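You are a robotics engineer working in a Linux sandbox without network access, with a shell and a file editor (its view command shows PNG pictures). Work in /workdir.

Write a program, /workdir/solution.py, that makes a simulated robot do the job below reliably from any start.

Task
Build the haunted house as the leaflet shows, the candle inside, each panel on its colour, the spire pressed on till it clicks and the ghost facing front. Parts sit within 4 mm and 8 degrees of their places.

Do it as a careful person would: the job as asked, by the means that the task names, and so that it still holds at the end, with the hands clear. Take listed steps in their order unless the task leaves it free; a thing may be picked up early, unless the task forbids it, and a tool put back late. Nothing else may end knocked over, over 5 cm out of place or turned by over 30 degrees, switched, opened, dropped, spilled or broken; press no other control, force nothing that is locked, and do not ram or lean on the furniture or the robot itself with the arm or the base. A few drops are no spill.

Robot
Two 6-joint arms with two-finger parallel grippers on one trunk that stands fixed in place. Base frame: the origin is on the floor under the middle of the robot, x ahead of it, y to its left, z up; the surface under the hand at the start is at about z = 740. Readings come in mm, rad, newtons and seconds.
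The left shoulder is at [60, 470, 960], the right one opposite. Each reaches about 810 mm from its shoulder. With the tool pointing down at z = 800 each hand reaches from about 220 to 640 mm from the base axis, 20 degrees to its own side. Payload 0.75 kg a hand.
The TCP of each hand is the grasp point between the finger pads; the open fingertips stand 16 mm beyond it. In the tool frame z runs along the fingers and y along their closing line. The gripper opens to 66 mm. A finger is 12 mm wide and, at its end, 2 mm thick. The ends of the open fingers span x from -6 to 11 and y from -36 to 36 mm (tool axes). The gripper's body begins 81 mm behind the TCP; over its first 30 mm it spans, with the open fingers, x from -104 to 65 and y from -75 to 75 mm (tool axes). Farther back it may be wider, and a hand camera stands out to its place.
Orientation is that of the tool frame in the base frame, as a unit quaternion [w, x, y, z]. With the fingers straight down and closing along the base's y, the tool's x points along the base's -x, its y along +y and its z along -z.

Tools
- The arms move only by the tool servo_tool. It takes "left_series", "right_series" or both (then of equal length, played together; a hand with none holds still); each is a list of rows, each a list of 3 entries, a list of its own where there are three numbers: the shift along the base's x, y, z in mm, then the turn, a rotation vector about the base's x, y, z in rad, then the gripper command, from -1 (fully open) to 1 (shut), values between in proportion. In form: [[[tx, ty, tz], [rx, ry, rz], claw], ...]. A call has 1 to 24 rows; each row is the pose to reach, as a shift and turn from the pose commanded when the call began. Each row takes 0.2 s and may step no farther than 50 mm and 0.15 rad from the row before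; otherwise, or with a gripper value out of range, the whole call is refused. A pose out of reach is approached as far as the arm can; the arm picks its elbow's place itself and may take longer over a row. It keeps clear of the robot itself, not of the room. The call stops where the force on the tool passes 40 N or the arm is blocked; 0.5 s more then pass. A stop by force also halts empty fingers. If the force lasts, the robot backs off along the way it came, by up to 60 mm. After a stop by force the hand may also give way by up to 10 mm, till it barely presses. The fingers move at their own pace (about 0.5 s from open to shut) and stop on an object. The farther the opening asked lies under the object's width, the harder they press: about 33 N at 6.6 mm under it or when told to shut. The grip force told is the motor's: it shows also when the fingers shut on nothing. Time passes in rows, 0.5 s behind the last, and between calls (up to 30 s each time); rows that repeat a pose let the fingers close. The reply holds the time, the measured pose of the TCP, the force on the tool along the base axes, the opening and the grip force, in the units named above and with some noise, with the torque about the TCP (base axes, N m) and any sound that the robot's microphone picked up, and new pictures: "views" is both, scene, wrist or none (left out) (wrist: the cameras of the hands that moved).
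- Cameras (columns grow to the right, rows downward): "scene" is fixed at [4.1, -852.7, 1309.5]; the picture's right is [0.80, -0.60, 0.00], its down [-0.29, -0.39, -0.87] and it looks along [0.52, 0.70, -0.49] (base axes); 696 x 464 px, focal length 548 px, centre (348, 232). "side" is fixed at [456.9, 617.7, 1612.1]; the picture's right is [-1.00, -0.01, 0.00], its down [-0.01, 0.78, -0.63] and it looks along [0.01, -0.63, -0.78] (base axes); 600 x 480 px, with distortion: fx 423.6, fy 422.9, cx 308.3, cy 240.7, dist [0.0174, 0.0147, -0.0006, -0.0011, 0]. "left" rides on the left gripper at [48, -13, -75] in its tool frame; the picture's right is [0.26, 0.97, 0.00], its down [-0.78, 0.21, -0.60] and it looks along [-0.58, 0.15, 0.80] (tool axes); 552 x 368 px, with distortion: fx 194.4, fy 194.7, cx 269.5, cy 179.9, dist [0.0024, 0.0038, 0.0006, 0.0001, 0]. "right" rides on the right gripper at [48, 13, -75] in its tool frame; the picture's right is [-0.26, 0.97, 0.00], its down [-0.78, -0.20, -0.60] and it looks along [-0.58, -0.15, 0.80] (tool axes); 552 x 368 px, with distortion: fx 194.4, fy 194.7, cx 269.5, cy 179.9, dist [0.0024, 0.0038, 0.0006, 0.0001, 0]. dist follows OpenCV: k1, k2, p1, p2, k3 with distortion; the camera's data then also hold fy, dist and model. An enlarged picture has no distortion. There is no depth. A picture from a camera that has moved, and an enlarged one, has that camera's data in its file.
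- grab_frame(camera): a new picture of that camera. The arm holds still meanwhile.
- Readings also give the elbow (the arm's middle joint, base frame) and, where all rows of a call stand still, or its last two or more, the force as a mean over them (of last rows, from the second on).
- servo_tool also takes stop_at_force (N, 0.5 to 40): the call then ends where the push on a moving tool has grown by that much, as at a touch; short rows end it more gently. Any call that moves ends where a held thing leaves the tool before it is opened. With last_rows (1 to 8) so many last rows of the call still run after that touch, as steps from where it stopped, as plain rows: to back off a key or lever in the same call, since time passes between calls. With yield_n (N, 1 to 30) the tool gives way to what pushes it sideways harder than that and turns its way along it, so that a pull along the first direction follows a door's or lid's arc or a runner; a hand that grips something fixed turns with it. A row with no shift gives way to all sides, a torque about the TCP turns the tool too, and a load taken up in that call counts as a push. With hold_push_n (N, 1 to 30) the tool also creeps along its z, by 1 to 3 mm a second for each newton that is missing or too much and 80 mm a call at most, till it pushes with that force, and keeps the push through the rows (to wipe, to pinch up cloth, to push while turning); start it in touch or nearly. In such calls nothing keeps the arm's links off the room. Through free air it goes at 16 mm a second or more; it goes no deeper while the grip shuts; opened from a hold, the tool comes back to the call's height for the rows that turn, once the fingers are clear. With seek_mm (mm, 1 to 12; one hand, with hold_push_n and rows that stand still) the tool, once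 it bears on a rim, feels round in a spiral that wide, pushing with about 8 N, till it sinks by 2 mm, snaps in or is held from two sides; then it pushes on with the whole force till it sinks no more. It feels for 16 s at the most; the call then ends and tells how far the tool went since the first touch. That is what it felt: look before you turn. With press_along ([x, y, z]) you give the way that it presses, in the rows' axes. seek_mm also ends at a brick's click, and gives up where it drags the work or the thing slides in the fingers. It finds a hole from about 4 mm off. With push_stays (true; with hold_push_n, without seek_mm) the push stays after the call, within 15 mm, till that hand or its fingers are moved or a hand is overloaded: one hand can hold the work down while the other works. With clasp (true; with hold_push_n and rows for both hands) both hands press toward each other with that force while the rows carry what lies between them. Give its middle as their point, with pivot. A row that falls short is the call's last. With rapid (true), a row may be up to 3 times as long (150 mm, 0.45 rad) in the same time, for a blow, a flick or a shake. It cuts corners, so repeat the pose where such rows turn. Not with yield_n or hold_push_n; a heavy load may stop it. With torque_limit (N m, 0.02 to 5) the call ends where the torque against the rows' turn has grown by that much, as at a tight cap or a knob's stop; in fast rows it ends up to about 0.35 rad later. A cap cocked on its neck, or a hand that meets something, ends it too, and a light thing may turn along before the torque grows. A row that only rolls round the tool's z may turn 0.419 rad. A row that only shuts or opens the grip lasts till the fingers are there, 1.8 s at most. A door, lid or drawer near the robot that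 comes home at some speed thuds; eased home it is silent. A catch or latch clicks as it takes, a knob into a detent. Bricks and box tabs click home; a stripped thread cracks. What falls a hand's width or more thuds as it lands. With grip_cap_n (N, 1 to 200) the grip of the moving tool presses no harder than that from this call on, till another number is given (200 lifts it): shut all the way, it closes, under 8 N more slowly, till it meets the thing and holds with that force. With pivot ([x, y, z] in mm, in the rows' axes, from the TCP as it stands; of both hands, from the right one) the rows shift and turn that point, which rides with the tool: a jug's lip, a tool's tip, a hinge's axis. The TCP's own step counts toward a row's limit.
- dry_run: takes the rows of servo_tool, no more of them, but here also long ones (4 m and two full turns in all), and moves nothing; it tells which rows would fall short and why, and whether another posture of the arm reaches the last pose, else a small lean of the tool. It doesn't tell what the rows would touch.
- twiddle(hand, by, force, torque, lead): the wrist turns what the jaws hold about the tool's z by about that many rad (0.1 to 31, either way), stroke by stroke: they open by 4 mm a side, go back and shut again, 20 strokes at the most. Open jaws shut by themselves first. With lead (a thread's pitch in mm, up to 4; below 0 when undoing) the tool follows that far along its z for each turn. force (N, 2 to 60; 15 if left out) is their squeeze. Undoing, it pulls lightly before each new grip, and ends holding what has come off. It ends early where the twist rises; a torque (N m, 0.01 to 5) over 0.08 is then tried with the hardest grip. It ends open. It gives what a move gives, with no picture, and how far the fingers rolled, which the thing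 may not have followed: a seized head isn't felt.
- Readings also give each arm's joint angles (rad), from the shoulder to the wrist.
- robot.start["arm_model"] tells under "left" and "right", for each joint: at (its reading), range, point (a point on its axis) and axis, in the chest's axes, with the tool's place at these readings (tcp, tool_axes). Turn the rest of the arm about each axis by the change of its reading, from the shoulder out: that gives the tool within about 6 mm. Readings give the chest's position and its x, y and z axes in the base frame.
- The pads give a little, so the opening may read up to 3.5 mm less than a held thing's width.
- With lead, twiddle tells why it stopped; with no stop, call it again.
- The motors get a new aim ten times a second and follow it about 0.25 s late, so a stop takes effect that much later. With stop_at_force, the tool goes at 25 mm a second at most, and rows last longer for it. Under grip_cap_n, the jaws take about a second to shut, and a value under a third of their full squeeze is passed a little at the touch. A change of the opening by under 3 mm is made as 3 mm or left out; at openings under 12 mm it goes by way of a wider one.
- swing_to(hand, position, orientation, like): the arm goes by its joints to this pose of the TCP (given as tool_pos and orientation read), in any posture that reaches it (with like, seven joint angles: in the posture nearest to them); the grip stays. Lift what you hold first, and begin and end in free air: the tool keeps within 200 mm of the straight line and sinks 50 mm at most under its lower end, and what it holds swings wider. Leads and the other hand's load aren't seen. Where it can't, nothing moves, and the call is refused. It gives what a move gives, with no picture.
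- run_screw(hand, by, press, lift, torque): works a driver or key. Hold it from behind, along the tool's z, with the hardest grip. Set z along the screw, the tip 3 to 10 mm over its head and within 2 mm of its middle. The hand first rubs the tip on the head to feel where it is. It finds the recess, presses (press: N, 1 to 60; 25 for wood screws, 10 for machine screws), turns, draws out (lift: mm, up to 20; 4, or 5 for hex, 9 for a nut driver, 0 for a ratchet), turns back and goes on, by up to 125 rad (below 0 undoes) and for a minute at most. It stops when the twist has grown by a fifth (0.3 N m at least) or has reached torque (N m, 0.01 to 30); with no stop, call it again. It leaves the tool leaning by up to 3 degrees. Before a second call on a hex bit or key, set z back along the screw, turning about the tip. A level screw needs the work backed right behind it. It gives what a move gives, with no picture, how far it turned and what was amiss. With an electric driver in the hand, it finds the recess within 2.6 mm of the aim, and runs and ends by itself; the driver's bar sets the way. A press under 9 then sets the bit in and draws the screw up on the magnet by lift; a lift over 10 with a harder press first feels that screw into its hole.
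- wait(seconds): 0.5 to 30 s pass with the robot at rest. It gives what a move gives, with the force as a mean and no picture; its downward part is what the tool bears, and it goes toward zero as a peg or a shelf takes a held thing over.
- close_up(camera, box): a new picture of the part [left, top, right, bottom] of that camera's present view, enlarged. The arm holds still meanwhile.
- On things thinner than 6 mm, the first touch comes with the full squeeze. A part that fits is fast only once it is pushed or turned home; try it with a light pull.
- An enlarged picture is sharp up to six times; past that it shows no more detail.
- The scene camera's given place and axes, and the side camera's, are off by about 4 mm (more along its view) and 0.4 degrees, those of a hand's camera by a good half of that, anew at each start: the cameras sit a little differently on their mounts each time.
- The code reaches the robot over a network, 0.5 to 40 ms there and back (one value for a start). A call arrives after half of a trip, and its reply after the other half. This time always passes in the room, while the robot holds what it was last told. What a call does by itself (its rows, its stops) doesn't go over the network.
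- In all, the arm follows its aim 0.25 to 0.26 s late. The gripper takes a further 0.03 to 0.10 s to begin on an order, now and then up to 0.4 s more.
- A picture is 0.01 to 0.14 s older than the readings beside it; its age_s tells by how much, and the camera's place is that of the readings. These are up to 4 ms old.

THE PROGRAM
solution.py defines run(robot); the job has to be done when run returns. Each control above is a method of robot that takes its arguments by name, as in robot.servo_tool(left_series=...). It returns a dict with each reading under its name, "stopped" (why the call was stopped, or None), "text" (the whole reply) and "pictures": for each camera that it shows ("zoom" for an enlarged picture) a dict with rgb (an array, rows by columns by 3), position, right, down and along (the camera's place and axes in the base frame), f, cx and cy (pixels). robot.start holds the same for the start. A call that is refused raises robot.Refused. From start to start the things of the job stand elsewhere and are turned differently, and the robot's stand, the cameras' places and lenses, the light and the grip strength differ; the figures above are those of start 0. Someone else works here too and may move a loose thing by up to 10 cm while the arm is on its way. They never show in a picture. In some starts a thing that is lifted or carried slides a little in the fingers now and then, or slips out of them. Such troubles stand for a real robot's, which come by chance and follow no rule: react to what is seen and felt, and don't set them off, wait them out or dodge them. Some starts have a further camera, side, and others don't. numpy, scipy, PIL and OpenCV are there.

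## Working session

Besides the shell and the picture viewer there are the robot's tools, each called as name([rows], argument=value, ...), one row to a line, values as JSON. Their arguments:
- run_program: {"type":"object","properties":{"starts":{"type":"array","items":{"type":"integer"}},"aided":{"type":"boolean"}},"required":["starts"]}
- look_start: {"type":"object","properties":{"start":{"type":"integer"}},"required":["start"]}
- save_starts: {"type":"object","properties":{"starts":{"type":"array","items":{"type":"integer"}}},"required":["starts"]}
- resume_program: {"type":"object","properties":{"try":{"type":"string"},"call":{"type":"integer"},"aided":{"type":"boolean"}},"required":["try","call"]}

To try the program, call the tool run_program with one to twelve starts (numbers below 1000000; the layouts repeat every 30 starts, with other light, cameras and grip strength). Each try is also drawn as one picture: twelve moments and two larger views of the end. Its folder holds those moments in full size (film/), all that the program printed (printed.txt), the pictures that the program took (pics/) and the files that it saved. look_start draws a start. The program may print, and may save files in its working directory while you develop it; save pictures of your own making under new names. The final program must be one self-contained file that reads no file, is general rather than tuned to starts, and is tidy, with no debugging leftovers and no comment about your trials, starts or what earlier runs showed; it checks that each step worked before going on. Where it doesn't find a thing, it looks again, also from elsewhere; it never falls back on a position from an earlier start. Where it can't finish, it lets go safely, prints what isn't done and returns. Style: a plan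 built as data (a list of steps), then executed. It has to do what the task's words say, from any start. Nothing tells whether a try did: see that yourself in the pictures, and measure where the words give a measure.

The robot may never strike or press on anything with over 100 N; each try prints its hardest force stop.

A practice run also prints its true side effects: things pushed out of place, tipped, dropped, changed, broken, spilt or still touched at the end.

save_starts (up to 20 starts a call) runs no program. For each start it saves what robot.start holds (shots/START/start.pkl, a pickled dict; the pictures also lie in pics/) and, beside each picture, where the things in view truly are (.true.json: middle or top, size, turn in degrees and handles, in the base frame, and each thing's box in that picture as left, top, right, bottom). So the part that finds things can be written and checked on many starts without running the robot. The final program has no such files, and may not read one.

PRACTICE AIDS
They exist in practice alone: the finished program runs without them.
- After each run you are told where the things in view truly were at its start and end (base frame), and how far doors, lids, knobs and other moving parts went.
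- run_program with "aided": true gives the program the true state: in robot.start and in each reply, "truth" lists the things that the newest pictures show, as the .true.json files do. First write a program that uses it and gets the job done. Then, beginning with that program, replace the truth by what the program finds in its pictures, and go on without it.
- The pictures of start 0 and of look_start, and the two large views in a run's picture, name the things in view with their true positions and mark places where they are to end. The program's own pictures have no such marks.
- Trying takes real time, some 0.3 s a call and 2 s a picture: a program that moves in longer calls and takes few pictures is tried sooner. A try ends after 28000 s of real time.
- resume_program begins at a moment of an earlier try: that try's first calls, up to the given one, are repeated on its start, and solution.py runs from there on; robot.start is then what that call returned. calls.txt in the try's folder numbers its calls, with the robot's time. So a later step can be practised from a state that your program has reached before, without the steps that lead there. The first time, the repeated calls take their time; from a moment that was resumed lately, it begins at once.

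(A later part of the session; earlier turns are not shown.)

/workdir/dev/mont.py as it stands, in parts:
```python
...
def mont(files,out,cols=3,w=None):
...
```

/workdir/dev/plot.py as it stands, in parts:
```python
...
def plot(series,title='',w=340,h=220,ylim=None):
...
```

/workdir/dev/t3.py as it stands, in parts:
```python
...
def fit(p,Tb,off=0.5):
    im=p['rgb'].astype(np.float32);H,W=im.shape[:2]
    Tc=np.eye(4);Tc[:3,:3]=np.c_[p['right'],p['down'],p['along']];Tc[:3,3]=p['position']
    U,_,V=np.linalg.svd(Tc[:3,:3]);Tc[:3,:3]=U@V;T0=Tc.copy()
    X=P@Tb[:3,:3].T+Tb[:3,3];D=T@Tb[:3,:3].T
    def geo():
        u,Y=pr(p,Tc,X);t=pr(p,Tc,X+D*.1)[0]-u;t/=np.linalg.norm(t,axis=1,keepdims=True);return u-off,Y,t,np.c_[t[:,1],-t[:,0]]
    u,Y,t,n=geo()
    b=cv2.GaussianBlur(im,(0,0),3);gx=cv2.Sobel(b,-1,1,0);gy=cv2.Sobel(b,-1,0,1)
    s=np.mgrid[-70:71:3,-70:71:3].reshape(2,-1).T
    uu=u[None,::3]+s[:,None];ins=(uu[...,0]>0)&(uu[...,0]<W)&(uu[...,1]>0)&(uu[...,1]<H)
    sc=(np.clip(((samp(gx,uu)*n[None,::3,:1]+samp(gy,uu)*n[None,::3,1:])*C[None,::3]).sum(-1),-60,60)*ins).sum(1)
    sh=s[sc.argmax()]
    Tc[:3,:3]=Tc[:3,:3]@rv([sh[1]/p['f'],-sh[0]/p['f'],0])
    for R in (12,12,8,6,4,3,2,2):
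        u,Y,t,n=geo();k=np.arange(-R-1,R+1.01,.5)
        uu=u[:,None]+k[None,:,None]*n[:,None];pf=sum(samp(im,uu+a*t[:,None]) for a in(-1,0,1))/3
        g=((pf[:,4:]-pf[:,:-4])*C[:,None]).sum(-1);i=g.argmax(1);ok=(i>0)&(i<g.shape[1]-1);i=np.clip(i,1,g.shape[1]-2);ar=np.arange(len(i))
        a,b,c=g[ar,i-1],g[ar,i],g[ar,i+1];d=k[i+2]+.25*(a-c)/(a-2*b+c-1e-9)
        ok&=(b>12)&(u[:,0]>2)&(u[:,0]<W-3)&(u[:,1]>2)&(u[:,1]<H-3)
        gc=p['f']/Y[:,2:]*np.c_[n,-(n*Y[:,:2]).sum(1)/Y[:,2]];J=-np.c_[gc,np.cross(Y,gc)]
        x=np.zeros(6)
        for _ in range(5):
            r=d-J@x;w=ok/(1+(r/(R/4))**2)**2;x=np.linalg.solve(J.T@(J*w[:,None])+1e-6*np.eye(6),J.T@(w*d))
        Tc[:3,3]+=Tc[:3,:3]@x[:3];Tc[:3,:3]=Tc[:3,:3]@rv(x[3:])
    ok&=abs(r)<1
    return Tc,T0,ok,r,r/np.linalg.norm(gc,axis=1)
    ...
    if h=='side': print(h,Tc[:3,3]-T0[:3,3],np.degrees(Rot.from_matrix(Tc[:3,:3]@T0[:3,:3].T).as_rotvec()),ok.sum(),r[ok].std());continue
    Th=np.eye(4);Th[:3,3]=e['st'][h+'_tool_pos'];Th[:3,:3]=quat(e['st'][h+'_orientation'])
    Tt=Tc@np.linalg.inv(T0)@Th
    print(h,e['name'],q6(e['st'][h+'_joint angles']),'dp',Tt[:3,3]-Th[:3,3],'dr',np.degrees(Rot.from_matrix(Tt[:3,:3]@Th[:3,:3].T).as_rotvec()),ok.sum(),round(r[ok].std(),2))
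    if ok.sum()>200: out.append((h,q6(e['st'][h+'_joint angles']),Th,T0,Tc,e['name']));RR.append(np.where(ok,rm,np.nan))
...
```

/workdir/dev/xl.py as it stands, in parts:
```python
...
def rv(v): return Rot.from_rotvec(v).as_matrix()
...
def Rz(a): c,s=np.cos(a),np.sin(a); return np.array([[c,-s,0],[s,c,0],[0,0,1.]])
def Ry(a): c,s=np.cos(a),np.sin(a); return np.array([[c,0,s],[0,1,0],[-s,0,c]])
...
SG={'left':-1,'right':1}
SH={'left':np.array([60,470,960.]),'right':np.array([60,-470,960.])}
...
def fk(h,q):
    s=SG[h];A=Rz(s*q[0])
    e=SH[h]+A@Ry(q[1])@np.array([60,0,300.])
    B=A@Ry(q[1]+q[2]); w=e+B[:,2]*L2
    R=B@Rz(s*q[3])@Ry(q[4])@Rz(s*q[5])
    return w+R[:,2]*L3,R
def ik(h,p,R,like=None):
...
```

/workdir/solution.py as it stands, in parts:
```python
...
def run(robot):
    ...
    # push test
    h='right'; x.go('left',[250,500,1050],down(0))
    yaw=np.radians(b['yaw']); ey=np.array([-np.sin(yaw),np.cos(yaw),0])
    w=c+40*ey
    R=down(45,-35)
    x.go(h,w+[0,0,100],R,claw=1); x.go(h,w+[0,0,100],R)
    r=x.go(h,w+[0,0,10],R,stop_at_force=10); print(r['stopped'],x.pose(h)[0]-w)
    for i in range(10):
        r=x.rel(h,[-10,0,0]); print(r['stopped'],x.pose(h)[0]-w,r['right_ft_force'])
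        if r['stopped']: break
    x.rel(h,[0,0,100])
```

```bash
cd /workdir; cat > dev/t4.py <<'E'
import sys;sys.path.insert(0,'dev')
from xl import *
from scipy.optimize import least_squares
np.set_printoptions(precision=2,suppress=True,linewidth=200)
D=pickle.load(open('dev/cal.pkl','rb'))
def M(p,R): T=np.eye(4);T[:3,:3]=R;T[:3,3]=p;return T
def axes(h,q):
    s=SG[h];A=Rz(s*q[0]);e=SH[h]+A@Ry(q[1])@np.array([60,0,300.]);B=A@Ry(q[1]+q[2]);w=e+B[:,2]*L2;C=B@Rz(s*q[3]);R=C@Ry(q[4])@Rz(s*q[5])
    return [SH[h],SH[h],e,w,w,w],[s*A[:,2],A[:,1],A[:,1],s*B[:,2],C[:,1],s*R[:,2]],e,w,R
def grav(h,q):
    P,A,e,w,R=axes(h,q)
    ms=[(0.8,SH[h]+(e-SH[h])*.7,1),(0.32,e+(w-e)*.35,2),(0.41,e+(w-e)*.85,3),(0.9,w+R@[-5,0,80],5)]
    return np.array([sum(np.cross(c-P[j],[0,0,-9.81e-3*m])@A[j] for m,c,k in ms if k>=j) for j in range(6)])
for h in('right','left'):
    d=[e for e in D if e[0]==h]
    Q=[ik(h,e[2][:3,3],e[2][:3,:3],e[1]) for e in d]; G=[grav(h,q) for q in Q]
    mount=np.linalg.inv(d[0][2])@d[0][3]; print(mount[:3,3])
    for name,use in [('off',0),('off+grav',1),('off+grav+link',2)]:
        def res(x):
            o=[]
            for e,q,g in zip(d,Q,G):
                dq=x[:6]+(x[6:12]*g if use else 0)
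                T=M(*fk(h,q+dq))@np.linalg.inv(M(*fk(h,q)))
                if use==2: T=M(SH[h]+x[21:24],rv([x[24],x[25],0]))@M(-SH[h],np.eye(3))@T
                T=M([445+x[18],-40+x[19],0],Rz(x[20]))@M([-445,40,0],np.eye(3))@T@e[3]@M(x[12:15],rv(x[15:18]))
                Tt=np.linalg.inv(mount); a=T@Tt;b=e[4]@Tt
                o.append(np.r_[a[:3,3]-b[:3,3],200*Rot.from_matrix(a[:3,:3]@b[:3,:3].T).as_rotvec()])
            return np.r_[np.ravel(o),0.3*x/np.r_[[.05]*6,[.02]*6,[2]*3,[.004]*3,.3,.3,.005,3,3,3,.01,.01]]
        s=least_squares(res,np.zeros(26));r=res(s.x)[:-26].reshape(-1,6)
        print(h,name,r.std(0),'off deg',np.degrees(s.x[:6]),'comp',s.x[6:12]*1e3,'mount',s.x[12:15],np.degrees(s.x[15:18]),s.x[18:20],np.degrees(s.x[20]),s.x[21:24],np.degrees(s.x[24:]))
    print(np.mean(G,0),np.std(G,0))
E
python3 dev/t4.py
```

```text
[ 47.19  12.01 -75.68]
right off [0.45 0.45 0.66 0.28 0.32 0.34] off deg [-1.55 -0.19  0.07  4.76 -0.57 -0.64] comp [ 0.  0.  0.  0. -0. -0.] mount [-0.54  1.   -0.48] [-0.22  0.02  0.03] [-1.73 -2.02] 0.37868512679969973 [0. 0. 0.] [0. 0.]
right off+grav [0.45 0.47 0.62 0.34 0.29 0.24] off deg [-1.55 -0.34 -0.19  4.77 -0.59 -0.66] comp [-0.    0.22  1.67 10.43  3.15 -0.53] mount [-0.44  1.03 -0.53] [-0.31  0.03  0.04] [-1.34 -1.59] 0.4015308773632559 [0. 0. 0.] [0. 0.]
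right off+grav+link [0.37 0.23 0.27 0.15 0.17 0.24] off deg [-1.31 -0.09 -0.25  4.6  -0.38 -0.7 ] comp [-0.   -0.04  0.13  3.37  1.22  0.22] mount [-0.48  2.08 -0.45] [-0.23 -0.16 -0.12] [-0.01 -0.04] 0.1336536516573249 [-1.37 -3.92 -2.2 ] [0.31 0.26]
[0.   5.78 3.88 0.02 0.18 0.  ] [0.   1.61 0.22 0.18 0.12 0.01]
[ 47.69 -12.61 -74.53]
left off [0.38 0.37 0.49 0.29 0.2  0.28] off deg [ 1.21  0.17  0.09 -1.52 -2.83  1.42] comp [-0. -0. -0.  0. -0.  0.] mount [-2.49 -1.1  -0.25] [0.04 0.1  0.09] [-3.04  3.78] 0.8088797606556988 [0. 0. 0.] [0. 0.]
left off+grav [0.43 0.42 0.42 0.34 0.23 0.25] off deg [ 1.22 -0.15 -0.04 -1.53 -2.85  1.46] comp [ -0.     0.43   1.26   5.22   0.63 -15.58] mount [-2.49 -1.25 -0.22] [-0.01  0.09  0.09] [-2.63  3.26] 0.7912191037740541 [0. 0. 0.] [0. 0.]
left off+grav+link [0.32 0.32 0.32 0.24 0.19 0.26] off deg [ 0.8   0.47 -0.07 -1.48 -2.84  1.41] comp [ 0.   -0.12 -0.48  2.73  3.19 -7.89] mount [-2.68 -0.75  0.49] [0.07 0.04 0.05] [-0.07  0.03] 0.4412021262782777 [-7.47  2.57  0.61] [ 0.05 -0.1 ]
[0.   7.77 4.02 0.04 0.14 0.  ] [0.   1.27 0.18 0.22 0.1  0.01]
```

```bash
cd /workdir
cat > dev/t5.py <<'E'
import sys;sys.path.insert(0,'dev')
from xl import *;from plot import *;from mont import mont
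np.set_printoptions(precision=2,suppress=True,linewidth=200)
exec(open('dev/t4.py').read().split("for h in('right'")[0].split("D=pickle")[1].split('\n',1)[1])
D=pickle.load(open('runs/006_start0/D.pkl','rb'));ims=[]
for h in('right','left'):
  S=[[] for j in range(6)]
  for k in range(3):
    d=[e for e in D if e[0]==h and e[1]==k];E=[];Tq=[]
    for e in d:
        q=ik(h,*e[4],e[3]);q=0.5*(q+e[3]) if 0 else e[3];P,A,*_=axes(h,q);p=e[4][0]
        Tq.append([np.cross((p-P[j])/1e3,e[5])@A[j]+np.array(e[6])@A[j] for j in range(6)]);E.append((q-e[2])*1e3)
    E=np.array(E);Tq=np.array(Tq)
    print(h,k,grav(h,q),[np.polyfit(E[:,j],Tq[:,j],1)*[1e3,1] for j in range(6)])
    for j in range(6): S[j].append((E[:,j],Tq[:,j]))
  ims+=[plot(s,f'{h}{j}') for j,s in enumerate(S)]
mont(ims,'v/a.png',6)
E
python3 dev/t5.py
```

```text
right 0 [ 0.    7.98  3.92  0.03  0.47 -0.  ] [array([23.7 ,  0.04]), array([3.79, 0.01]), array([114.1 ,  -0.49]), array([0.28, 0.01]), array([-59.35,   0.26]), array([-0.1 ,  0.01])]
right 1 [ 0.    5.36  3.44  0.01  0.04 -0.  ] [array([10.36,  0.  ]), array([-10.26,   0.3 ]), array([116.63,  -0.48]), array([13.08, -0.01]), array([-67.34,   0.03]), array([2.1, 0. ])]
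right 2 [ 0.    9.24  4.09  0.39  0.1  -0.  ] [array([75.58, -0.02]), array([3.75, 0.14]), array([115.2 ,  -0.34]), array([ 7.32, -0.01]), array([-90.98,   0.09]), array([1.3, 0. ])]
left 0 [ 0.    7.99  3.92  0.03  0.47 -0.  ] [array([13.9 , -0.03]), array([0.85, 0.21]), array([109.68,  -0.27]), array([-0.06, -0.  ]), array([-69.33,   0.32]), array([ 0.03, -0.  ])]
left 1 [ 0.    5.38  3.45  0.01  0.04 -0.  ] [array([0.85, 0.03]), array([-11.24,   0.33]), array([120.76,  -0.3 ]), array([11.08,  0.  ]), array([-70.71,   0.12]), array([ 0.56, -0.  ])]
left 2 [ 0.    9.24  4.08  0.39  0.09 -0.  ] [array([69.27, -0.01]), array([ 9.52, -0.08]), array([88.29, -0.32]), array([-8.76,  0.07]), array([-93.78,   0.04]), array([2.37, 0.01])]
```

View /workdir/v/a.png

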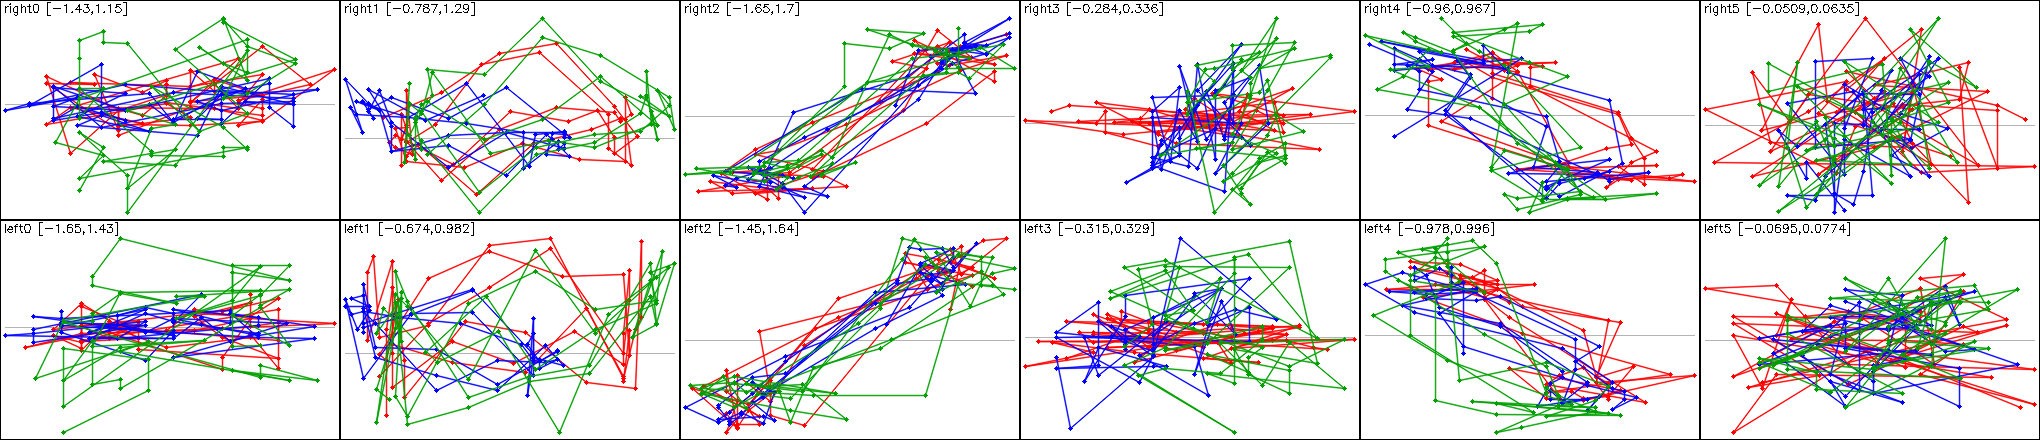

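```bash
cd /workdir; mkdir -p src; cat > src/a_math.py <<'E'
"""Builds the haunted house kit with two soft arms and their hand cameras.

Every thing is modelled as convex solids. Their outlines are fitted to the hand cameras' pictures,
and one Kalman filter holds the things' poses together with the arms' calibration. The job itself
is the list PLAN at the end of this file. Lengths are in mm, angles in rad unless named degrees.
"""
import itertools
from dataclasses import dataclass, field

import cv2
import numpy as np
from scipy.spatial import ConvexHull
from scipy.spatial.transform import Rotation

DEG = np.pi / 180
UP = np.array([0.0, 0.0, 1.0])


class Trouble(Exception):
    """A step did not work out."""


# ---------------------------------------------------------------- poses

def rot_x(a):
    c, s = np.cos(a), np.sin(a)
    return np.array([[1, 0, 0], [0, c, -s], [0, s, c]])


def rot_y(a):
    c, s = np.cos(a), np.sin(a)
    return np.array([[c, 0, s], [0, 1, 0], [-s, 0, c]])


def rot_z(a):
    c, s = np.cos(a), np.sin(a)
    return np.array([[c, -s, 0], [s, c, 0], [0, 0, 1]])


def rotation(vector):
    return cv2.Rodrigues(np.asarray(vector, float))[0]


def rotvec(R):
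    return Rotation.from_matrix(R).as_rotvec()


def pose(p=(0, 0, 0), R=np.eye(3)):
    T = np.eye(4)
    T[:3, :3], T[:3, 3] = R, p
    return T


def flat_pose(x, y, z, yaw=0.0):
    return pose((x, y, z), rot_z(yaw))


def inverse(T):
    return pose(-T[:3, :3].T @ T[:3, 3], T[:3, :3].T)


def apply(T, points):
    return np.asarray(points) @ T[:3, :3].T + T[:3, 3]


def raised(T, height):
    return pose(height * UP) @ T


def yaw_of(T):
    return np.arctan2(T[1, 0], T[0, 0])


def from_twist(x):
    return pose(x[:3], rotation(x[3:]))


def to_twist(T):
    return np.r_[T[:3, 3], rotvec(T[:3, :3])]


def gap(A, B):
    """The shift and the turn from pose A to pose B, in the axes they are given in."""
    return np.r_[B[:3, 3] - A[:3, 3], rotvec(B[:3, :3] @ A[:3, :3].T)]


def between(A, B, share):
    x = gap(A, B) * share
    return pose(A[:3, 3] + x[:3], rotation(x[3:]) @ A[:3, :3])


def adjoint(T):
    """Maps a twist in the frame T to the frame that T is given in."""
    A = np.zeros((6, 6))
    A[:3, :3] = A[3:, 3:] = T[:3, :3]
    A[:3, 3:] = np.cross(T[:3, 3], T[:3, :3].T).T
    return A


def unit(v):
    return v / (np.linalg.norm(v, axis=-1, keepdims=True) + 1e-12)


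def norm(v):
    return float(np.linalg.norm(v))


def spread(shift, lift, tilt, turn):
    """Standard deviations of a pose: sideways and upward in mm, tilt and turn in degrees."""
    return np.array([shift, shift, lift, tilt * DEG, tilt * DEG, turn * DEG])


def tool_axes(heading, tilt):
    """The tool pointing down, then tilted so that its fingers lean towards the heading."""
    return rot_z(heading) @ rot_y(np.pi - tilt)


# ---------------------------------------------------------------- solids

class Solid:
    """A convex piece of a thing, with its colour; without one it only hides and obstructs."""

    def __init__(self, points, colour=None, sharp=True):
        points = np.asarray(points, float)
        hull = ConvexHull(points)
        faces = hull.equations
        self.planes = faces[np.unique(faces.round(5), axis=0, return_index=True)[1]]
        self.corners = points[hull.vertices]
        self.middle = (self.corners.min(0) + self.corners.max(0)) / 2
        self.radius = np.linalg.norm(self.corners - self.middle, axis=1).max()
        self.colour = None if colour is None else np.log(np.array(colour, float) + BLACK_LEVEL)
        self.sharp = sharp
        ends, normals = [], []
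        for i, triangle in enumerate(hull.simplices):
            for k, j in enumerate(hull.neighbors[i]):
                if j > i and faces[i, :3] @ faces[j, :3] < 0.99999:
                    ends.append(points[np.delete(triangle, k)])
                    normals.append(faces[[i, j], :3])
        self.ends, self.normals = np.array(ends), np.array(normals)
        self.triangles, self.triangle_normals = points[hull.simplices], faces[:, :3]

    def distance(self, points):
        """How far the points lie outside at the least; negative inside."""
        return (points @ self.planes[:, :3].T + self.planes[:, 3]).max(-1)

    def hit(self, eye, rays):
        """The distance along each ray to this solid (inf for a miss), and the normal there."""
        slope = rays @ self.planes[:, :3].T
        reach = -(self.planes[:, :3] @ eye + self.planes[:, 3]) / np.where(slope == 0, 1e-12, slope)
        entries = np.where(slope < 0, reach, -np.inf)
        enter, leave = entries.max(1), np.where(slope >= 0, reach, np.inf).min(1)
        return (np.where((enter < leave) & (leave > 0), np.maximum(enter, 0), np.inf),
                self.planes[entries.argmax(1), :3])


BLACK_LEVEL = 14.0


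def block(size, z0, z1, colour=None, at=(0, 0), sharp=True):
    return loft([(z0, *size), (z1, *size)], colour, at, sharp)


def loft(sections, colour=None, at=(0, 0), sharp=True):
    """The hull of rectangles (z, length, width)."""
    return Solid([(at[0] + i * a / 2, at[1] + j * b / 2, z)
                  for z, a, b in sections for i in (-1, 1) for j in (-1, 1)], colour, sharp)


def lathe(rings, colour=None, at=(0, 0), squash=1.0, sides=24, sharp=True):
    """The hull of circles (z, radius)."""
    turns = np.arange(sides) * 2 * np.pi / sides
    grow = 2 / (1 + np.cos(np.pi / sides))
    return Solid([(at[0] + r * grow * np.cos(t), at[1] + squash * r * grow * np.sin(t), z)
                  for z, r in rings for t in turns], colour, sharp)


def slab(outline, thickness, colour=None, y=0.0, sharp=True):
    """An upright board with this outline (x, z)."""
    return Solid([(x, y + j * thickness / 2, z) for x, z in outline for j in (-1, 1)], colour, sharp)


def skin(solids, spacing):
    """Points spread over the outside of the solids, with their normals and their solids' numbers."""
    points, normals, owners = [], [], []
    random = np.random.default_rng(0)
    for k, solid in enumerate(solids):
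        a, b, c = solid.triangles.transpose(1, 0, 2)
        area = np.linalg.norm(np.cross(b - a, c - a), axis=1) / 2
        count = max(4, int(area.sum() / spacing ** 2))
        pick = np.searchsorted(area.cumsum(), (np.arange(count) + 0.5) / count * area.sum())
        weights = random.dirichlet(np.ones(3), count)
        p, n = np.einsum('ij,ijk->ik', weights, solid.triangles[pick]), solid.triangle_normals[pick]
        outside = np.ones(count, bool)
        for other in solids:
            if other is not solid:
                outside &= other.distance(p + 0.01 * n) > 0
        points.append(p[outside])
        normals.append(n[outside])
        owners.append(np.full(outside.sum(), k))
    return np.concatenate(points), np.concatenate(normals), np.concatenate(owners)
E
cat > src/c_world.py <<'E'


# ---------------------------------------------------------------- what is known

class Belief:
    """One Kalman filter over the errors of all arms and things."""

    def __init__(self):
        self.cover = np.zeros((0, 0))
        self.members = []

    def enrol(self, member, deviations):
        n, k = len(self.cover), len(deviations)
        self.cover = np.pad(self.cover, (0, k))
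        member.span = np.arange(n, n + k)
        self.members.append(member)
        self.forget(member.span, deviations)

    def forget(self, span, deviations):
        self.cover[span, :] = self.cover[:, span] = 0
        self.cover[span, span] = np.square(deviations)

    def loosen(self, span, deviations):
        self.cover[span, span] += np.square(deviations)

    def correct(self, H, measured, information, noise):
        """Takes in a measured twist H x, known with this information and this further noise."""
        S = H @ self.cover @ H.T + noise
        weight = np.linalg.solve(np.eye(6) + information @ S, information)
        lever = self.cover @ H.T
        step = lever @ weight @ measured
        self.cover = self.cover - lever @ weight @ lever.T
        self.cover = (self.cover + self.cover.T) / 2
        for member in self.members:
            member.absorb(step[member.span])


class Thing:
    """A rigid thing, posed relative to its holder: the room (None), another thing or an arm."""

    def __init__(self, belief, name, model):
        self.belief, self.name, self.model = belief, name, model
        self.holder, self.local, self.found = None, np.eye(4), False
        belief.enrol(self, np.zeros(6))

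    @property
    def pose(self):
        return self.local if self.holder is None else self.holder.pose @ self.local

    def put(self, holder, local, deviations):
        self.holder, self.local, self.found = holder, local, True
        self.belief.forget(self.span, deviations)

    def hand_to(self, holder, deviations):
        self.put(holder, self.pose if holder is None else inverse(holder.pose) @ self.pose, deviations)

    def absorb(self, step):
        self.local = self.local @ from_twist(step)

    def jacobian(self):
        """How the filter's errors move this thing, as twists in the base frame."""
        J = np.zeros((6, len(self.belief.cover))) if self.holder is None else self.holder.jacobian()
        J[:, self.span] = adjoint(self.pose)
        return J


# ---------------------------------------------------------------- the arms

class Chain:
    """An arm's nominal kinematics: waist, shoulder, elbow, forearm roll, wrist pitch and roll."""

    def __init__(self, model, chest):
        real = [0, 1, 3, 4, 5, 6]
        points, at = np.array(model['point']), np.array(model['at'])[real]
        self.limits = np.array(model['range'])[real]
        self.shoulder = points[1] + chest
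        self.sign = np.sign(model['axis'][0][2])
        self.upper = (rot_z(self.sign * at[0]) @ rot_y(at[1])).T @ (points[3] - points[1]) * [1, 0, 1]
        self.fore = norm(points[5] - points[3])
        self.hand = norm(np.array(model['tcp']) - points[5])

    def links(self, q):
        """The tool's pose, and a point on each joint's axis with the axis."""
        s = self.sign
        A = rot_z(s * q[0])
        elbow = self.shoulder + A @ rot_y(q[1]) @ self.upper
        B = A @ rot_y(q[1] + q[2])
        wrist = elbow + B[:, 2] * self.fore
        C = B @ rot_z(s * q[3])
        R = C @ rot_y(q[4]) @ rot_z(s * q[5])
        return (pose(wrist + R[:, 2] * self.hand, R),
                np.array([self.shoulder, self.shoulder, elbow, wrist, wrist, wrist]),
                np.array([s * UP, A[:, 1], A[:, 1], s * B[:, 2], C[:, 1], s * R[:, 2]]))

    def forward(self, q):
        return self.links(q)[0]

    def jacobian(self, q, point):
        """The shift of a point that rides with the tool, and the tool's turn, for each joint."""
        _, pivots, axes = self.links(q)
        return np.c_[np.cross(axes, point - pivots), axes].T

    def postures(self, T):
        """The joint angles that give the tool this pose with the elbow up."""
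        w = T[:3, 3] - T[:3, 2] * self.hand - self.shoulder
        upper, lean = norm(self.upper), np.arctan2(self.upper[0], self.upper[2])
        c = (w @ w - upper ** 2 - self.fore ** 2) / (2 * upper * self.fore)
        if abs(c) > 1:
            return []
        heading, bend = np.arctan2(w[1], w[0]), np.arccos(c)
        pitch = np.arctan2(np.hypot(w[0], w[1]), w[2]) - np.arctan2(self.fore * np.sin(bend), upper + self.fore * c)
        M = (rot_z(heading) @ rot_y(pitch + bend)).T @ T[:3, :3]
        s = self.sign
        return [np.array([s * heading, pitch - lean, bend + lean, s * np.arctan2(f * M[1, 2], f * M[0, 2]),
                          f * np.arccos(np.clip(M[2, 2], -1, 1)), s * np.arctan2(f * M[2, 1], -f * M[2, 0])])
                for f in (1, -1)]

    def weight(self, q):
        """Roughly the torque of the arm's own weight on each joint, in N m."""
        T, pivots, axes = self.links(q)
        shoulder, elbow, wrist = pivots[1:4]
        masses = [(0.8, shoulder + 0.7 * (elbow - shoulder), 2), (0.73, elbow + 0.63 * (wrist - elbow), 4),
                  (0.9, apply(T, (-5, 0, -120)), 6)]
        torque = np.zeros(6)
        for mass, centre, joints in masses:
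            arm = centre - pivots[:joints]
            torque[:joints] += 9.81e-3 * mass * (arm[:, 0] * axes[:joints, 1] - arm[:, 1] * axes[:joints, 0])
        return torque


class Arm:
    """One arm: its readings, what it truly does, and moves that make up for its joints' friction."""

    ZERO, SAG, SLACK, STAND, MOUNT = (slice(k, k + 6) for k in range(0, 30, 6))
    SLACK_SIZE = np.array([1.2, 0.8, 0.8, 1.5, 1.5, 2.0]) * 1e-3
    STIFFNESS = np.array([100.0, 130.0, 110.0, 25.0, 25.0, 10.0])

    def __init__(self, robot, belief, side):
        self.robot, self.belief, self.side = robot, belief, side
        start = robot.start
        model = start['arm_model'][side]
        self.chain = Chain(model, np.array(start['chest position']))
        self.errors = np.zeros(30)
        belief.enrol(self, np.r_[np.array([1.2, 0.6, 0.6, 3, 3, 3]) * DEG, 0, 5e-4, 1e-3, 5e-3, 5e-3, 5e-3,
                                 self.SLACK_SIZE, spread(4, 3, 0.3, 0), spread(1.8, 1.8, 0.25, 0.25)])
        self.lens = start['pictures'][side]
        self.read(start)
        self.q = np.array(model['at'])[[0, 1, 3, 4, 5, 6]]
        self.mount = inverse(self.chain.forward(self.q)) @ camera_pose(self.lens)
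        self.command = self.chain.forward(self.q)
        self.in_step = False
        self.band_shift = np.zeros((2, 6))
        self.claw, self.held = -1.0, None

    # what it truly does

    def read(self, reply):
        side = self.side
        self.opening, self.grip_force = reply[side + '_opening'], reply[side + '_grip_force']
        self.force = np.array(reply.get(side + '_mean force', reply[side + '_ft_force']))
        self.q = np.array(reply[side + '_joint angles'])[[0, 1, 3, 4, 5, 6]]
        self.refine(pose(reply[side + '_tool_pos'],
                         Rotation.from_quat(np.roll(reply[side + '_orientation'], -1)).as_matrix()), 1e-3)

    def refine(self, T, angle_noise):
        """Sharpens the rounded joint readings by the tool pose that was read with them."""
        scale = np.r_[[1 / 0.1] * 3, [1 / angle_noise] * 3]
        J = self.chain.jacobian(self.q, T[:3, 3]) * scale[:, None]
        miss = gap(self.chain.forward(self.q), T) * scale
        self.q = self.q + np.linalg.solve(J.T @ J + np.eye(6) / 1e-3 ** 2, J.T @ miss)

    def true_angles(self, q):
        e = self.errors
        return q + e[self.ZERO] + e[self.SLACK] + e[self.SAG] * self.chain.weight(q)

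    def stand(self):
        return pose(self.chain.shoulder) @ from_twist(self.errors[self.STAND]) @ pose(-self.chain.shoulder)

    def pose_at(self, q):
        return self.stand() @ self.chain.forward(self.true_angles(q))

    @property
    def pose(self):
        return self.pose_at(self.q)

    @property
    def eye(self):
        """The camera's true pose in the tool frame."""
        return self.mount @ from_twist(self.errors[self.MOUNT])

    def absorb(self, step):
        self.errors += step

    def jacobian(self, of_camera=False):
        J = np.zeros((6, len(self.belief.cover)))
        joints = self.chain.jacobian(self.true_angles(self.q), np.zeros(3))
        J[:, self.span] = np.c_[joints, joints * self.chain.weight(self.q), joints, adjoint(pose(self.chain.shoulder)),
                                adjoint(self.pose @ self.eye) * of_camera]
        return J

    def postures(self, T):
        """The readings at which the tool truly has this pose, as far as the joints allow."""
        found = []
        for angles in self.chain.postures(inverse(self.stand()) @ T):
            q = 2 * angles - self.true_angles(angles)
            if (q > self.chain.limits[:, 0] + 0.06).all() and (q < self.chain.limits[:, 1] - 0.06).all():
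                found.append(q)
        return found

    def posture(self, T, like):
        return min(self.postures(T), key=lambda q: np.abs(q - like).sum(), default=None)

    # moving

    def band(self, q):
        """How far each joint reads off its command while it rises (row 0) and falls (row 1)."""
        w = self.chain.weight(q)
        return self.band_shift + 1e-3 * np.array([[-2.5, -2 + 1.1 * w[1], -6, -3 + 8 * w[3], -4 + 8 * w[4], -4],
                                                  [2.5, 6 + 4.9 * w[1], 12, 3 + 8 * w[3], 6 + 8 * w[4], 4]])

    def lag(self):
        """How far each joint reads off its command now."""
        J = self.chain.jacobian(self.q, self.command[:3, 3])
        scale = np.r_[1, 1, 1, 200, 200, 200]
        lag = np.zeros(6)
        for _ in range(3):
            miss = gap(self.command, self.chain.forward(self.q - lag)) * scale
            lag += np.linalg.solve((J.T * scale ** 2) @ J + 25 * np.eye(6), (J.T * scale) @ miss)
        return lag

    def moved(self, reply):
        before = self.q
        self.read(reply)
        keep = np.exp(-np.abs(self.q - before).max() / 0.15) * 0.9
        span = self.span[self.SLACK]
        self.errors[self.SLACK] *= keep
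        self.belief.cover[span, :] *= keep
        self.belief.cover[:, span] *= keep
        self.belief.loosen(span, self.SLACK_SIZE * np.sqrt(1 - keep ** 2))
        self.stopped, self.text = reply['stopped'], reply['text']
        if self.stopped:
            self.in_step = False

    def swing(self, q):
        """Goes to these readings by the joints, through free air."""
        band = self.band(q)
        aim = q - np.where(q > self.q, band[0], band[1])
        T = self.chain.forward(aim)
        reply = self.robot.swing_to(hand=self.side, position=T[:3, 3].tolist(), like=np.insert(aim, 2, 0).tolist(),
                                    orientation=np.roll(Rotation.from_matrix(T[:3, :3]).as_quat(), 1).tolist())
        self.command, self.in_step = T, True
        self.moved(reply)

    def play(self, commands, claws=None, **options):
        """Sends commanded tool poses as rows; False if the robot stopped them."""
        claws = [self.claw] * len(commands) if claws is None else claws
        rows, last = [], self.command
        for T, claw in zip(commands, claws):
            x = gap(last, T)
            parts = int(max(norm(x[:3]) / 48, norm(x[3:]) / 0.14)) + 1
            rows += [(between(last, T, (k + 1) / parts), claw) for k in range(parts)]
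            last = T
        for first in range(0, len(rows), 24):
            series = [[*np.reshape(gap(self.command, T), (2, 3)).tolist(), float(claw)] for T, claw in rows[first:first + 24]]
            reply = self.robot.servo_tool(**{self.side + '_series': series}, **options)
            self.command, self.claw = rows[first:first + 24][-1]
            self.moved(reply)
            if self.stopped:
                return False
        return True

    def follow(self, path, free=True, push=np.zeros(3), rest=1):
        """Leads the joints through these readings, each one ahead by its friction and by a push."""
        lag = self.lag()
        if not self.in_step:
            band = self.band(self.q)
            lag = np.clip(lag, band[0], band[1]) if free else lag
            self.command = self.chain.forward(self.q - lag)
        path = np.array([self.q] + list(path))
        ways, commands = np.zeros(6), []
        for k in range(1, len(path)):
            ahead = path[min(k + 2, len(path) - 1)] - path[k - 1]
            ways = np.where(np.abs(ahead) > 6e-4, np.sign(ahead), ways)
            band = self.band(path[k])
            wanted = np.where(ways > 0, band[0], np.where(ways < 0, band[1], np.clip(lag, band[0], band[1])))
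            if k == 1 and np.abs(wanted - lag).max() > 8e-3:
                commands.append(self.chain.forward(path[0] - lag - 0.9 * (wanted - lag)))
            lag = wanted
            give = self.chain.jacobian(path[k], self.chain.forward(path[k])[:3, 3])[:3].T @ push / 1e3 / self.STIFFNESS
            commands.append(self.chain.forward(path[k] - lag + give))
        done = self.play(commands + commands[-1:] * rest)
        if done and free:
            slid = (self.q - path[0]) * ways > 1.5e-3
            miss = np.clip(self.q - path[-1], -0.006, 0.006)
            for row, way in enumerate((1, -1)):
                stuck = (ways == way) & ~slid & (miss * way < -1.5e-3)
                self.band_shift[row] += 0.5 * miss * ((ways == way) & slid | stuck)
        return done

    def line(self, goal, step, start=None):
        """Readings along the straight line to a true pose, or None where it can't be followed."""
        q = self.q if start is None else start
        origin = self.pose_at(q)
        x = gap(origin, goal)
        count = int(max(norm(x[:3]), norm(x[3:]) * 250) / step) + 1
        path = []
        for k in range(count):
            last, q = q, self.posture(between(origin, goal, (k + 1) / count), q)
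            if q is None or np.abs(q - last).max() > 0.5:
                return None
            path.append(q)
        return path

    def glide(self, goal, step=12.0, **options):
        path = self.line(goal, step)
        if path is None:
            raise Trouble(f'the {self.side} arm cannot follow its line')
        return self.follow(path, **options)

    def settle(self, goal, point=np.zeros(3), sideways=0.5, upward=1.5, tries=5):
        """Corrects until a point of the tool is this near its aim; True if it got there."""
        for attempt in range(tries + 1):
            miss = apply(goal, point) - apply(self.pose, point)
            if norm(miss[:2]) < sideways and abs(miss[2]) < upward and norm(gap(self.pose, goal)[3:]) < 0.012:
                return True
            if attempt < tries:
                self.glide(goal)
        return False

    def fingers(self, opening, rows=2):
        claw = float(np.clip(1 - opening / 33, -1, 1))
        self.play([self.command] * rows, [claw] * rows)
E
cat > src/d_see.py <<'E'


# ---------------------------------------------------------------- seeing

def camera_pose(picture):
    u, _, v = np.linalg.svd(np.c_[picture['right'], picture['down'], picture['along']])
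    return pose(picture['position'], u @ v)


def sample(image, pixels):
    shape = pixels.shape[:-1]
    flat = pixels.reshape(-1, 2).astype(np.float32)
    flat = np.pad(flat, ((0, -len(flat) % 1024), (0, 0))).reshape(-1, 1024, 2)
    values = cv2.remap(image, flat, None, cv2.INTER_LINEAR, borderMode=cv2.BORDER_REPLICATE)
    return values.reshape(flat.shape[0] * 1024, -1)[:int(np.prod(shape))].reshape(*shape, -1)


def shaded(colour, normal_z):
    return colour + np.log(0.72 + 0.28 * normal_z)[..., None]


class Picture:
    """An enlarged picture of a hand camera; it holds while that arm stays where it is."""

    def __init__(self, arm, data):
        self.arm, self.rgb = arm, data['rgb']
        self.f, self.centre = data['f'], np.array([data['cx'], data['cy']]) - 0.5
        self.size = np.array(self.rgb.shape[1::-1])
        self.plain = self.rgb.astype(np.float32)
        self.log = np.log(cv2.GaussianBlur(self.plain, (0, 0), 0.6) + BLACK_LEVEL)
        arm.refine(camera_pose(data) @ inverse(arm.mount), 1e-4)

    @property
    def pose(self):
        return self.arm.pose @ self.arm.eye

    def pixels(self, seen):
        """Where points, given in the camera's frame, lie in the picture."""
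        return self.centre + self.f * seen[..., :2] / np.maximum(seen[..., 2:], 1.0)

    def rays(self, pixels):
        return unit(np.c_[(pixels - self.centre) / self.f, np.ones(len(pixels))])

    def holds(self, pixels, margin=2):
        return ((pixels > margin) & (pixels < self.size - 1 - margin)).all(-1)

    def cast(self, pixels, scenery):
        """For each pixel the distance to what should show there, its solid, its holder and its colour."""
        camera, rays = self.pose, self.rays(pixels)
        fall = rays @ camera[2, :3]
        depth = np.where(fall < -0.05, (TABLE_Z - camera[2, 3]) / np.minimum(fall, -0.05), 1e4)
        solids, owners = np.zeros(len(rays), np.int64), np.zeros(len(rays), np.int64)
        colours = np.tile(np.log(np.array(TABLE) + BLACK_LEVEL), (len(rays), 1))
        for owner, T, pieces in scenery:
            view = inverse(T) @ camera
            eye, local = view[:3, 3], rays @ view[:3, :3].T
            for solid in pieces:
                to_middle = solid.middle - eye
                near = np.flatnonzero(local @ to_middle > np.sqrt(max(to_middle @ to_middle - solid.radius ** 2, 0))
                                      if norm(to_middle) > solid.radius else np.ones(len(rays), bool))
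                if len(near):
                    reach, normals = solid.hit(eye, local[near])
                    first = reach < depth[near]
                    at = near[first]
                    depth[at], solids[at], owners[at] = reach[first], id(solid), id(owner)
                    colours[at] = np.nan if solid.colour is None else shaded(solid.colour, normals[first] @ T[2, :3])
        return depth, solids, owners, colours

    def outline(self, thing, T, scenery, spacing=4.0, most=700):
        """Points on the thing's edges that should show, with their directions and the colours on either side."""
        view = inverse(self.pose) @ T
        eye = inverse(view)[:3, 3]
        ends, ids, creases = [], [], []
        for solid in thing.model.solids:
            if solid.sharp and solid.colour is not None:
                facing = np.einsum('ijk,ik->ij', solid.normals, unit(eye - solid.ends[:, 0]))
                rim = (facing[:, 0] > 0) != (facing[:, 1] > 0)
                crease = (facing.min(1) > 0.05) & (np.abs(np.diff(solid.normals @ T[2, :3])[:, 0]) > 0.8)
                ends.append(solid.ends[rim | crease])
                ids += [id(solid)] * len(ends[-1])
        ends, ids = np.concatenate(ends), np.array(ids)
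        drawn = np.clip(self.pixels(apply(view, ends)), -self.size, 2 * self.size)
        lengths = np.linalg.norm(drawn[:, 1] - drawn[:, 0], axis=1)
        marks = np.arange(spacing / 2, lengths.sum(), spacing)
        which = np.searchsorted(lengths.cumsum(), marks)
        share = ((lengths.cumsum()[which] - marks) / lengths[which])[:, None]
        points = ends[which, 0] * share + ends[which, 1] * (1 - share)
        edges = Edges(points, unit(ends[which, 1] - ends[which, 0]), ids[which])
        pixels, normals, seen = edges.drawn(self, view)
        inside = self.holds(pixels, 4) & (seen[:, 2] > 15)
        edges, pixels, normals, seen = edges.only(inside), pixels[inside], normals[inside], seen[inside]
        if not len(pixels):
            return edges
        offsets = np.array([-0.3, 0.3, -2.0, 2.0])
        probes = (pixels[None] + offsets[:, None, None] * normals[None]).reshape(-1, 2)
        scenery = [entry for entry in scenery if entry[0] is not thing] + [(thing, T, thing.model.solids)]
        depth, solids, owners, colours = (a.reshape(4, len(pixels), *a.shape[1:]) for a in self.cast(probes, scenery))
        reach = np.linalg.norm(seen, axis=1)
        open_view = (solids[:2] == edges.solids).any(0) & (depth[:2].min(0) > reach - 3 - reach / self.f * 6)
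        open_view &= (depth[2:] > reach - 3 - reach / self.f * 25).all(0) | (owners[2:] == id(thing)).all(0)
        edges.colours = colours[2:].transpose(1, 0, 2)
        edges.own = (owners[2:] == id(thing)).T
        step = colours[3] - colours[2]
        with np.errstate(invalid='ignore'):
            steady = np.abs(step - (colours[1] - colours[0])).max(1) < 0.45
            keep = np.flatnonzero(open_view & steady & (np.linalg.norm(step, axis=1) > 0.12))
        return edges.only(keep[np.linspace(0, len(keep) - 1, min(most, len(keep))).astype(int)])

    def strength(self, edges, before, after):
        """How well the colour steps from before to after agree with those that the edges should show."""
        expected = (edges.colours[:, 1] - edges.colours[:, 0])[:, None]
        step = after - before
        light, expected_light = step.mean(-1), expected.mean(-1)
        tint = expected - expected_light[..., None]
        tint_size = np.linalg.norm(tint, axis=-1)
        by_tint = (step * tint).sum(-1) / np.maximum(tint_size, 0.08)
        sure = np.clip(np.abs(expected_light) / 0.35 - 0.6, 0, 1)
        by_light = sure * light * np.sign(expected_light) + (1 - sure) * 0.4 * np.abs(light)
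        return (2 * by_tint + by_light) / (2 * tint_size + np.abs(expected_light) + 0.15)

    def responses(self, edges, view, reach, stride):
        """The edges' strength at steps along their normals."""
        pixels, normals, _ = edges.drawn(self, view)
        count = int(np.ceil(reach / stride))
        half = max(1, int(round(1.0 / stride)))
        steps = np.arange(-count - half, count + half + 1) * stride
        spots = pixels[:, None] + steps[None, :, None] * normals[:, None]
        along = normals[:, None, ::-1] * [1, -1]
        profile = sum(sample(self.log, spots + k * along) for k in (-1.3, 0, 1.3)) / 3
        response = self.strength(edges, profile[:, :-2 * half], profile[:, 2 * half:])
        return steps[half:-half], response * self.holds(spots[:, half:-half], 1)

    def crossing(self, edges, view, near):
        """Where, close to these offsets along the normals, the colour is halfway between both sides."""
        pixels, normals, _ = edges.drawn(self, view)
        steps = np.arange(-4, 5) * 0.5
        spots = pixels[:, None] + (near[:, None] + steps)[..., None] * normals[:, None]
        along = normals[:, None, ::-1] * [1, -1]
        profile = sum(sample(self.plain, spots + k * along) for k in (-1.3, 0, 1.3)) / 3
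        change = profile[:, -1] - profile[:, 0]
        slope = np.maximum((np.diff(profile, axis=1) * change[:, None]).sum(-1), 0) ** 2 + 1e-9
        return near + (slope * (steps[1:] - 0.25)).sum(1) / slope.sum(1)

    def fit(self, thing, T, cover, scenery):
        """Fits the thing to the picture, from pose T with this covariance in its own frame."""
        camera = inverse(self.pose)
        edges = self.outline(thing, T, scenery)
        if len(edges) < 12:
            return Fit(T)
        J = edges.gradient(self, camera @ T)
        doubt = np.sqrt(np.einsum('ij,jk,ik->i', J, cover, J))
        reach = float(np.clip(3 * np.percentile(doubt, 80), 4, 90))
        x, prior = self.vote(edges, camera @ T, cover, reach), np.linalg.inv(cover + 1e-10 * np.eye(6))
        for turn, width in enumerate([min(max(reach / 4, 3), 10), min(max(reach / 8, 2.5), 5), 2.5, 2, 2]):
            if turn in (0, 3) and np.abs(J @ x).max() > 1.5:
                edges = self.outline(thing, T @ from_twist(x), scenery)
                if len(edges) < 12:
                    return Fit(T)
            view = camera @ T @ from_twist(x)
            J = edges.gradient(self, view)
            steps, response = self.responses(edges, view, width + 1, 0.5)
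            peaks = (response[:, 1:-1] >= response[:, :-2]) & (response[:, 1:-1] > response[:, 2:])
            rating = np.minimum(response[:, 1:-1], 0.7) * peaks * np.exp(-0.5 * (steps[1:-1] / width) ** 2)
            best = rating.argmax(1)
            power = (response[:, 1:-1] * peaks)[np.arange(len(edges)), best]
            offsets, sure = self.crossing(edges, view, steps[best + 1]), np.clip(power / 0.15 - 0.6, 0, 1)
            step = np.zeros(6)
            for _ in range(4):
                miss = offsets - J @ step
                weights = sure / (1 + (miss / (0.45 * width)) ** 2) ** 2
                information = (J.T * weights) @ J / EDGE_NOISE ** 2
                step = np.linalg.solve(information + prior, (J.T * weights) @ offsets / EDGE_NOISE ** 2 - prior @ x)
            x = to_twist(from_twist(x) @ from_twist(step))
        good = (sure > 0.4) & (np.abs(miss) < 1.3)
        measured = x + np.linalg.lstsq(information, prior @ x, rcond=1e-9)[0]
        return Fit(T @ from_twist(x), measured, information, good.mean(), int(good.sum()), float(x @ prior @ x), edges, good)

    def vote(self, edges, view, cover, reach):
        """The twist, among those that the covariance allows, that lays most edges on the picture's."""
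        J = edges.gradient(self, view)
        few = np.linspace(0, len(edges) - 1, min(len(edges), 220)).astype(int)
        stride = max(1.0, reach / 30)
        steps, response = self.responses(edges.only(few), view, reach * 1.3, stride)
        response = np.clip(response, -0.15, 0.45).astype(np.float32)
        values, vectors = np.linalg.eigh(cover)
        root = vectors * np.sqrt(np.maximum(values, 0))
        lever = J[few] @ root
        random = np.random.default_rng(1)
        guesses = np.zeros((1, 6))
        for blur, size in ((reach / 8, 1.2), (reach / 14, 0.45), (reach / 28, 0.2), (0, 0.07)):
            table = cv2.dilate(response, np.ones((1, 2 * int(blur / stride) + 1), np.uint8))
            trials = np.r_[guesses, np.repeat(guesses, 2400 // len(guesses), 0) + size * random.normal(size=(2400, 6))]
            at = np.rint((trials @ lever.T - steps[0]) / stride).astype(int).clip(0, len(steps) - 1)
            scores = table[np.arange(len(few)), at].mean(1) - 0.002 * (trials ** 2).sum(1)
            guesses = trials[np.argsort(-scores)[:24]]
        return root @ guesses[0]


EDGE_NOISE = 1.5


@dataclass
class Edges:
    points: np.ndarray
    directions: np.ndarray
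    solids: np.ndarray
    colours: np.ndarray = None
    own: np.ndarray = None

    def __len__(self):
        return len(self.points)

    def only(self, which):
        return Edges(*(None if a is None else a[which] for a in vars(self).values()))

    def drawn(self, picture, view):
        """Their pixels, their normals in the picture and their places in the camera's frame."""
        seen = apply(view, self.points)
        pixels = picture.pixels(seen)
        along = unit(picture.pixels(seen + 0.1 * self.directions @ view[:3, :3].T) - pixels)
        return pixels, along[:, ::-1] * [-1, 1], seen

    def gradient(self, picture, view):
        """How a twist of the thing moves each edge along its normal, in pixels."""
        _, normals, seen = self.drawn(picture, view)
        g = picture.f / seen[:, 2:] * np.c_[normals, -(normals * seen[:, :2]).sum(1) / seen[:, 2]] @ view[:3, :3]
        return np.c_[g, np.cross(self.points, g)]


@dataclass
class Fit:
    pose: np.ndarray
    twist: np.ndarray = None
    information: np.ndarray = None
    share: float = 0.0
    count: int = 0
    surprise: float = 0.0
    edges: Edges = None
    good: np.ndarray = None
E
cat > src/b_models.py <<'E'


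# ---------------------------------------------------------------- the kit

TABLE_Z = 740.0
TABLE = (185, 176, 145)
LAWN, HOLE, STONE, WOOD = (100, 110, 75), (22, 23, 17), (180, 170, 155), (200, 160, 110)
ORANGE, GREEN, YELLOW, PURPLE = (235, 130, 55), (130, 195, 80), (230, 195, 60), (135, 85, 165)


class Model:
    def __init__(self, solids, **more):
        self.solids = solids
        self.corners = np.concatenate([solid.corners for solid in solids])
        self.__dict__.update(more)


def base_model():
    solids = [block((280, 220), -30, 0, LAWN), lathe([(-1, 19.8), (0.02, 19.8)], (45, 48, 35), (0, 40), sides=32),
              lathe([(0, 3), (9, 3), (13, 1.5)], (160, 120, 80), (-50, -56), sides=12, sharp=False)]
    holes = [((12.8, 12.8), (x, y)) for x in (-50, 50) for y in (-10, 90)]
    holes += [((20.8, 6.8), (-108, 40)), ((12.8, 12.8), (106, -26)), ((56.8, 6.8), (-85, -95)), ((56.8, 6.8), (85, -95))]
    solids += [block(size, -1, 0.02, HOLE, at) for size, at in holes]
    solids += [block((76, 10), -1, 0.3, ORANGE, (0, -10)), block((76, 10), -1, 0.3, GREEN, (0, 90)),
               block((10, 76), -1, 0.3, YELLOW, (-50, 40)), block((10, 76), -1, 0.3, PURPLE, (50, 40))]
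    solids += [lathe([(-1, 11), (0.3, 11)], STONE, at, squash=8.5 / 11) for at in ((3, -35), (-3, -56), (3, -77), (-3, -98))]
    return Model(solids)
E
cat > dev/core.py <<'E'
import glob,os
for _f in sorted(glob.glob('/workdir/src/[a-z]_*.py')):
    exec(compile(open(_f).read(),_f,'exec'))
E
```

```text
(no output)
```

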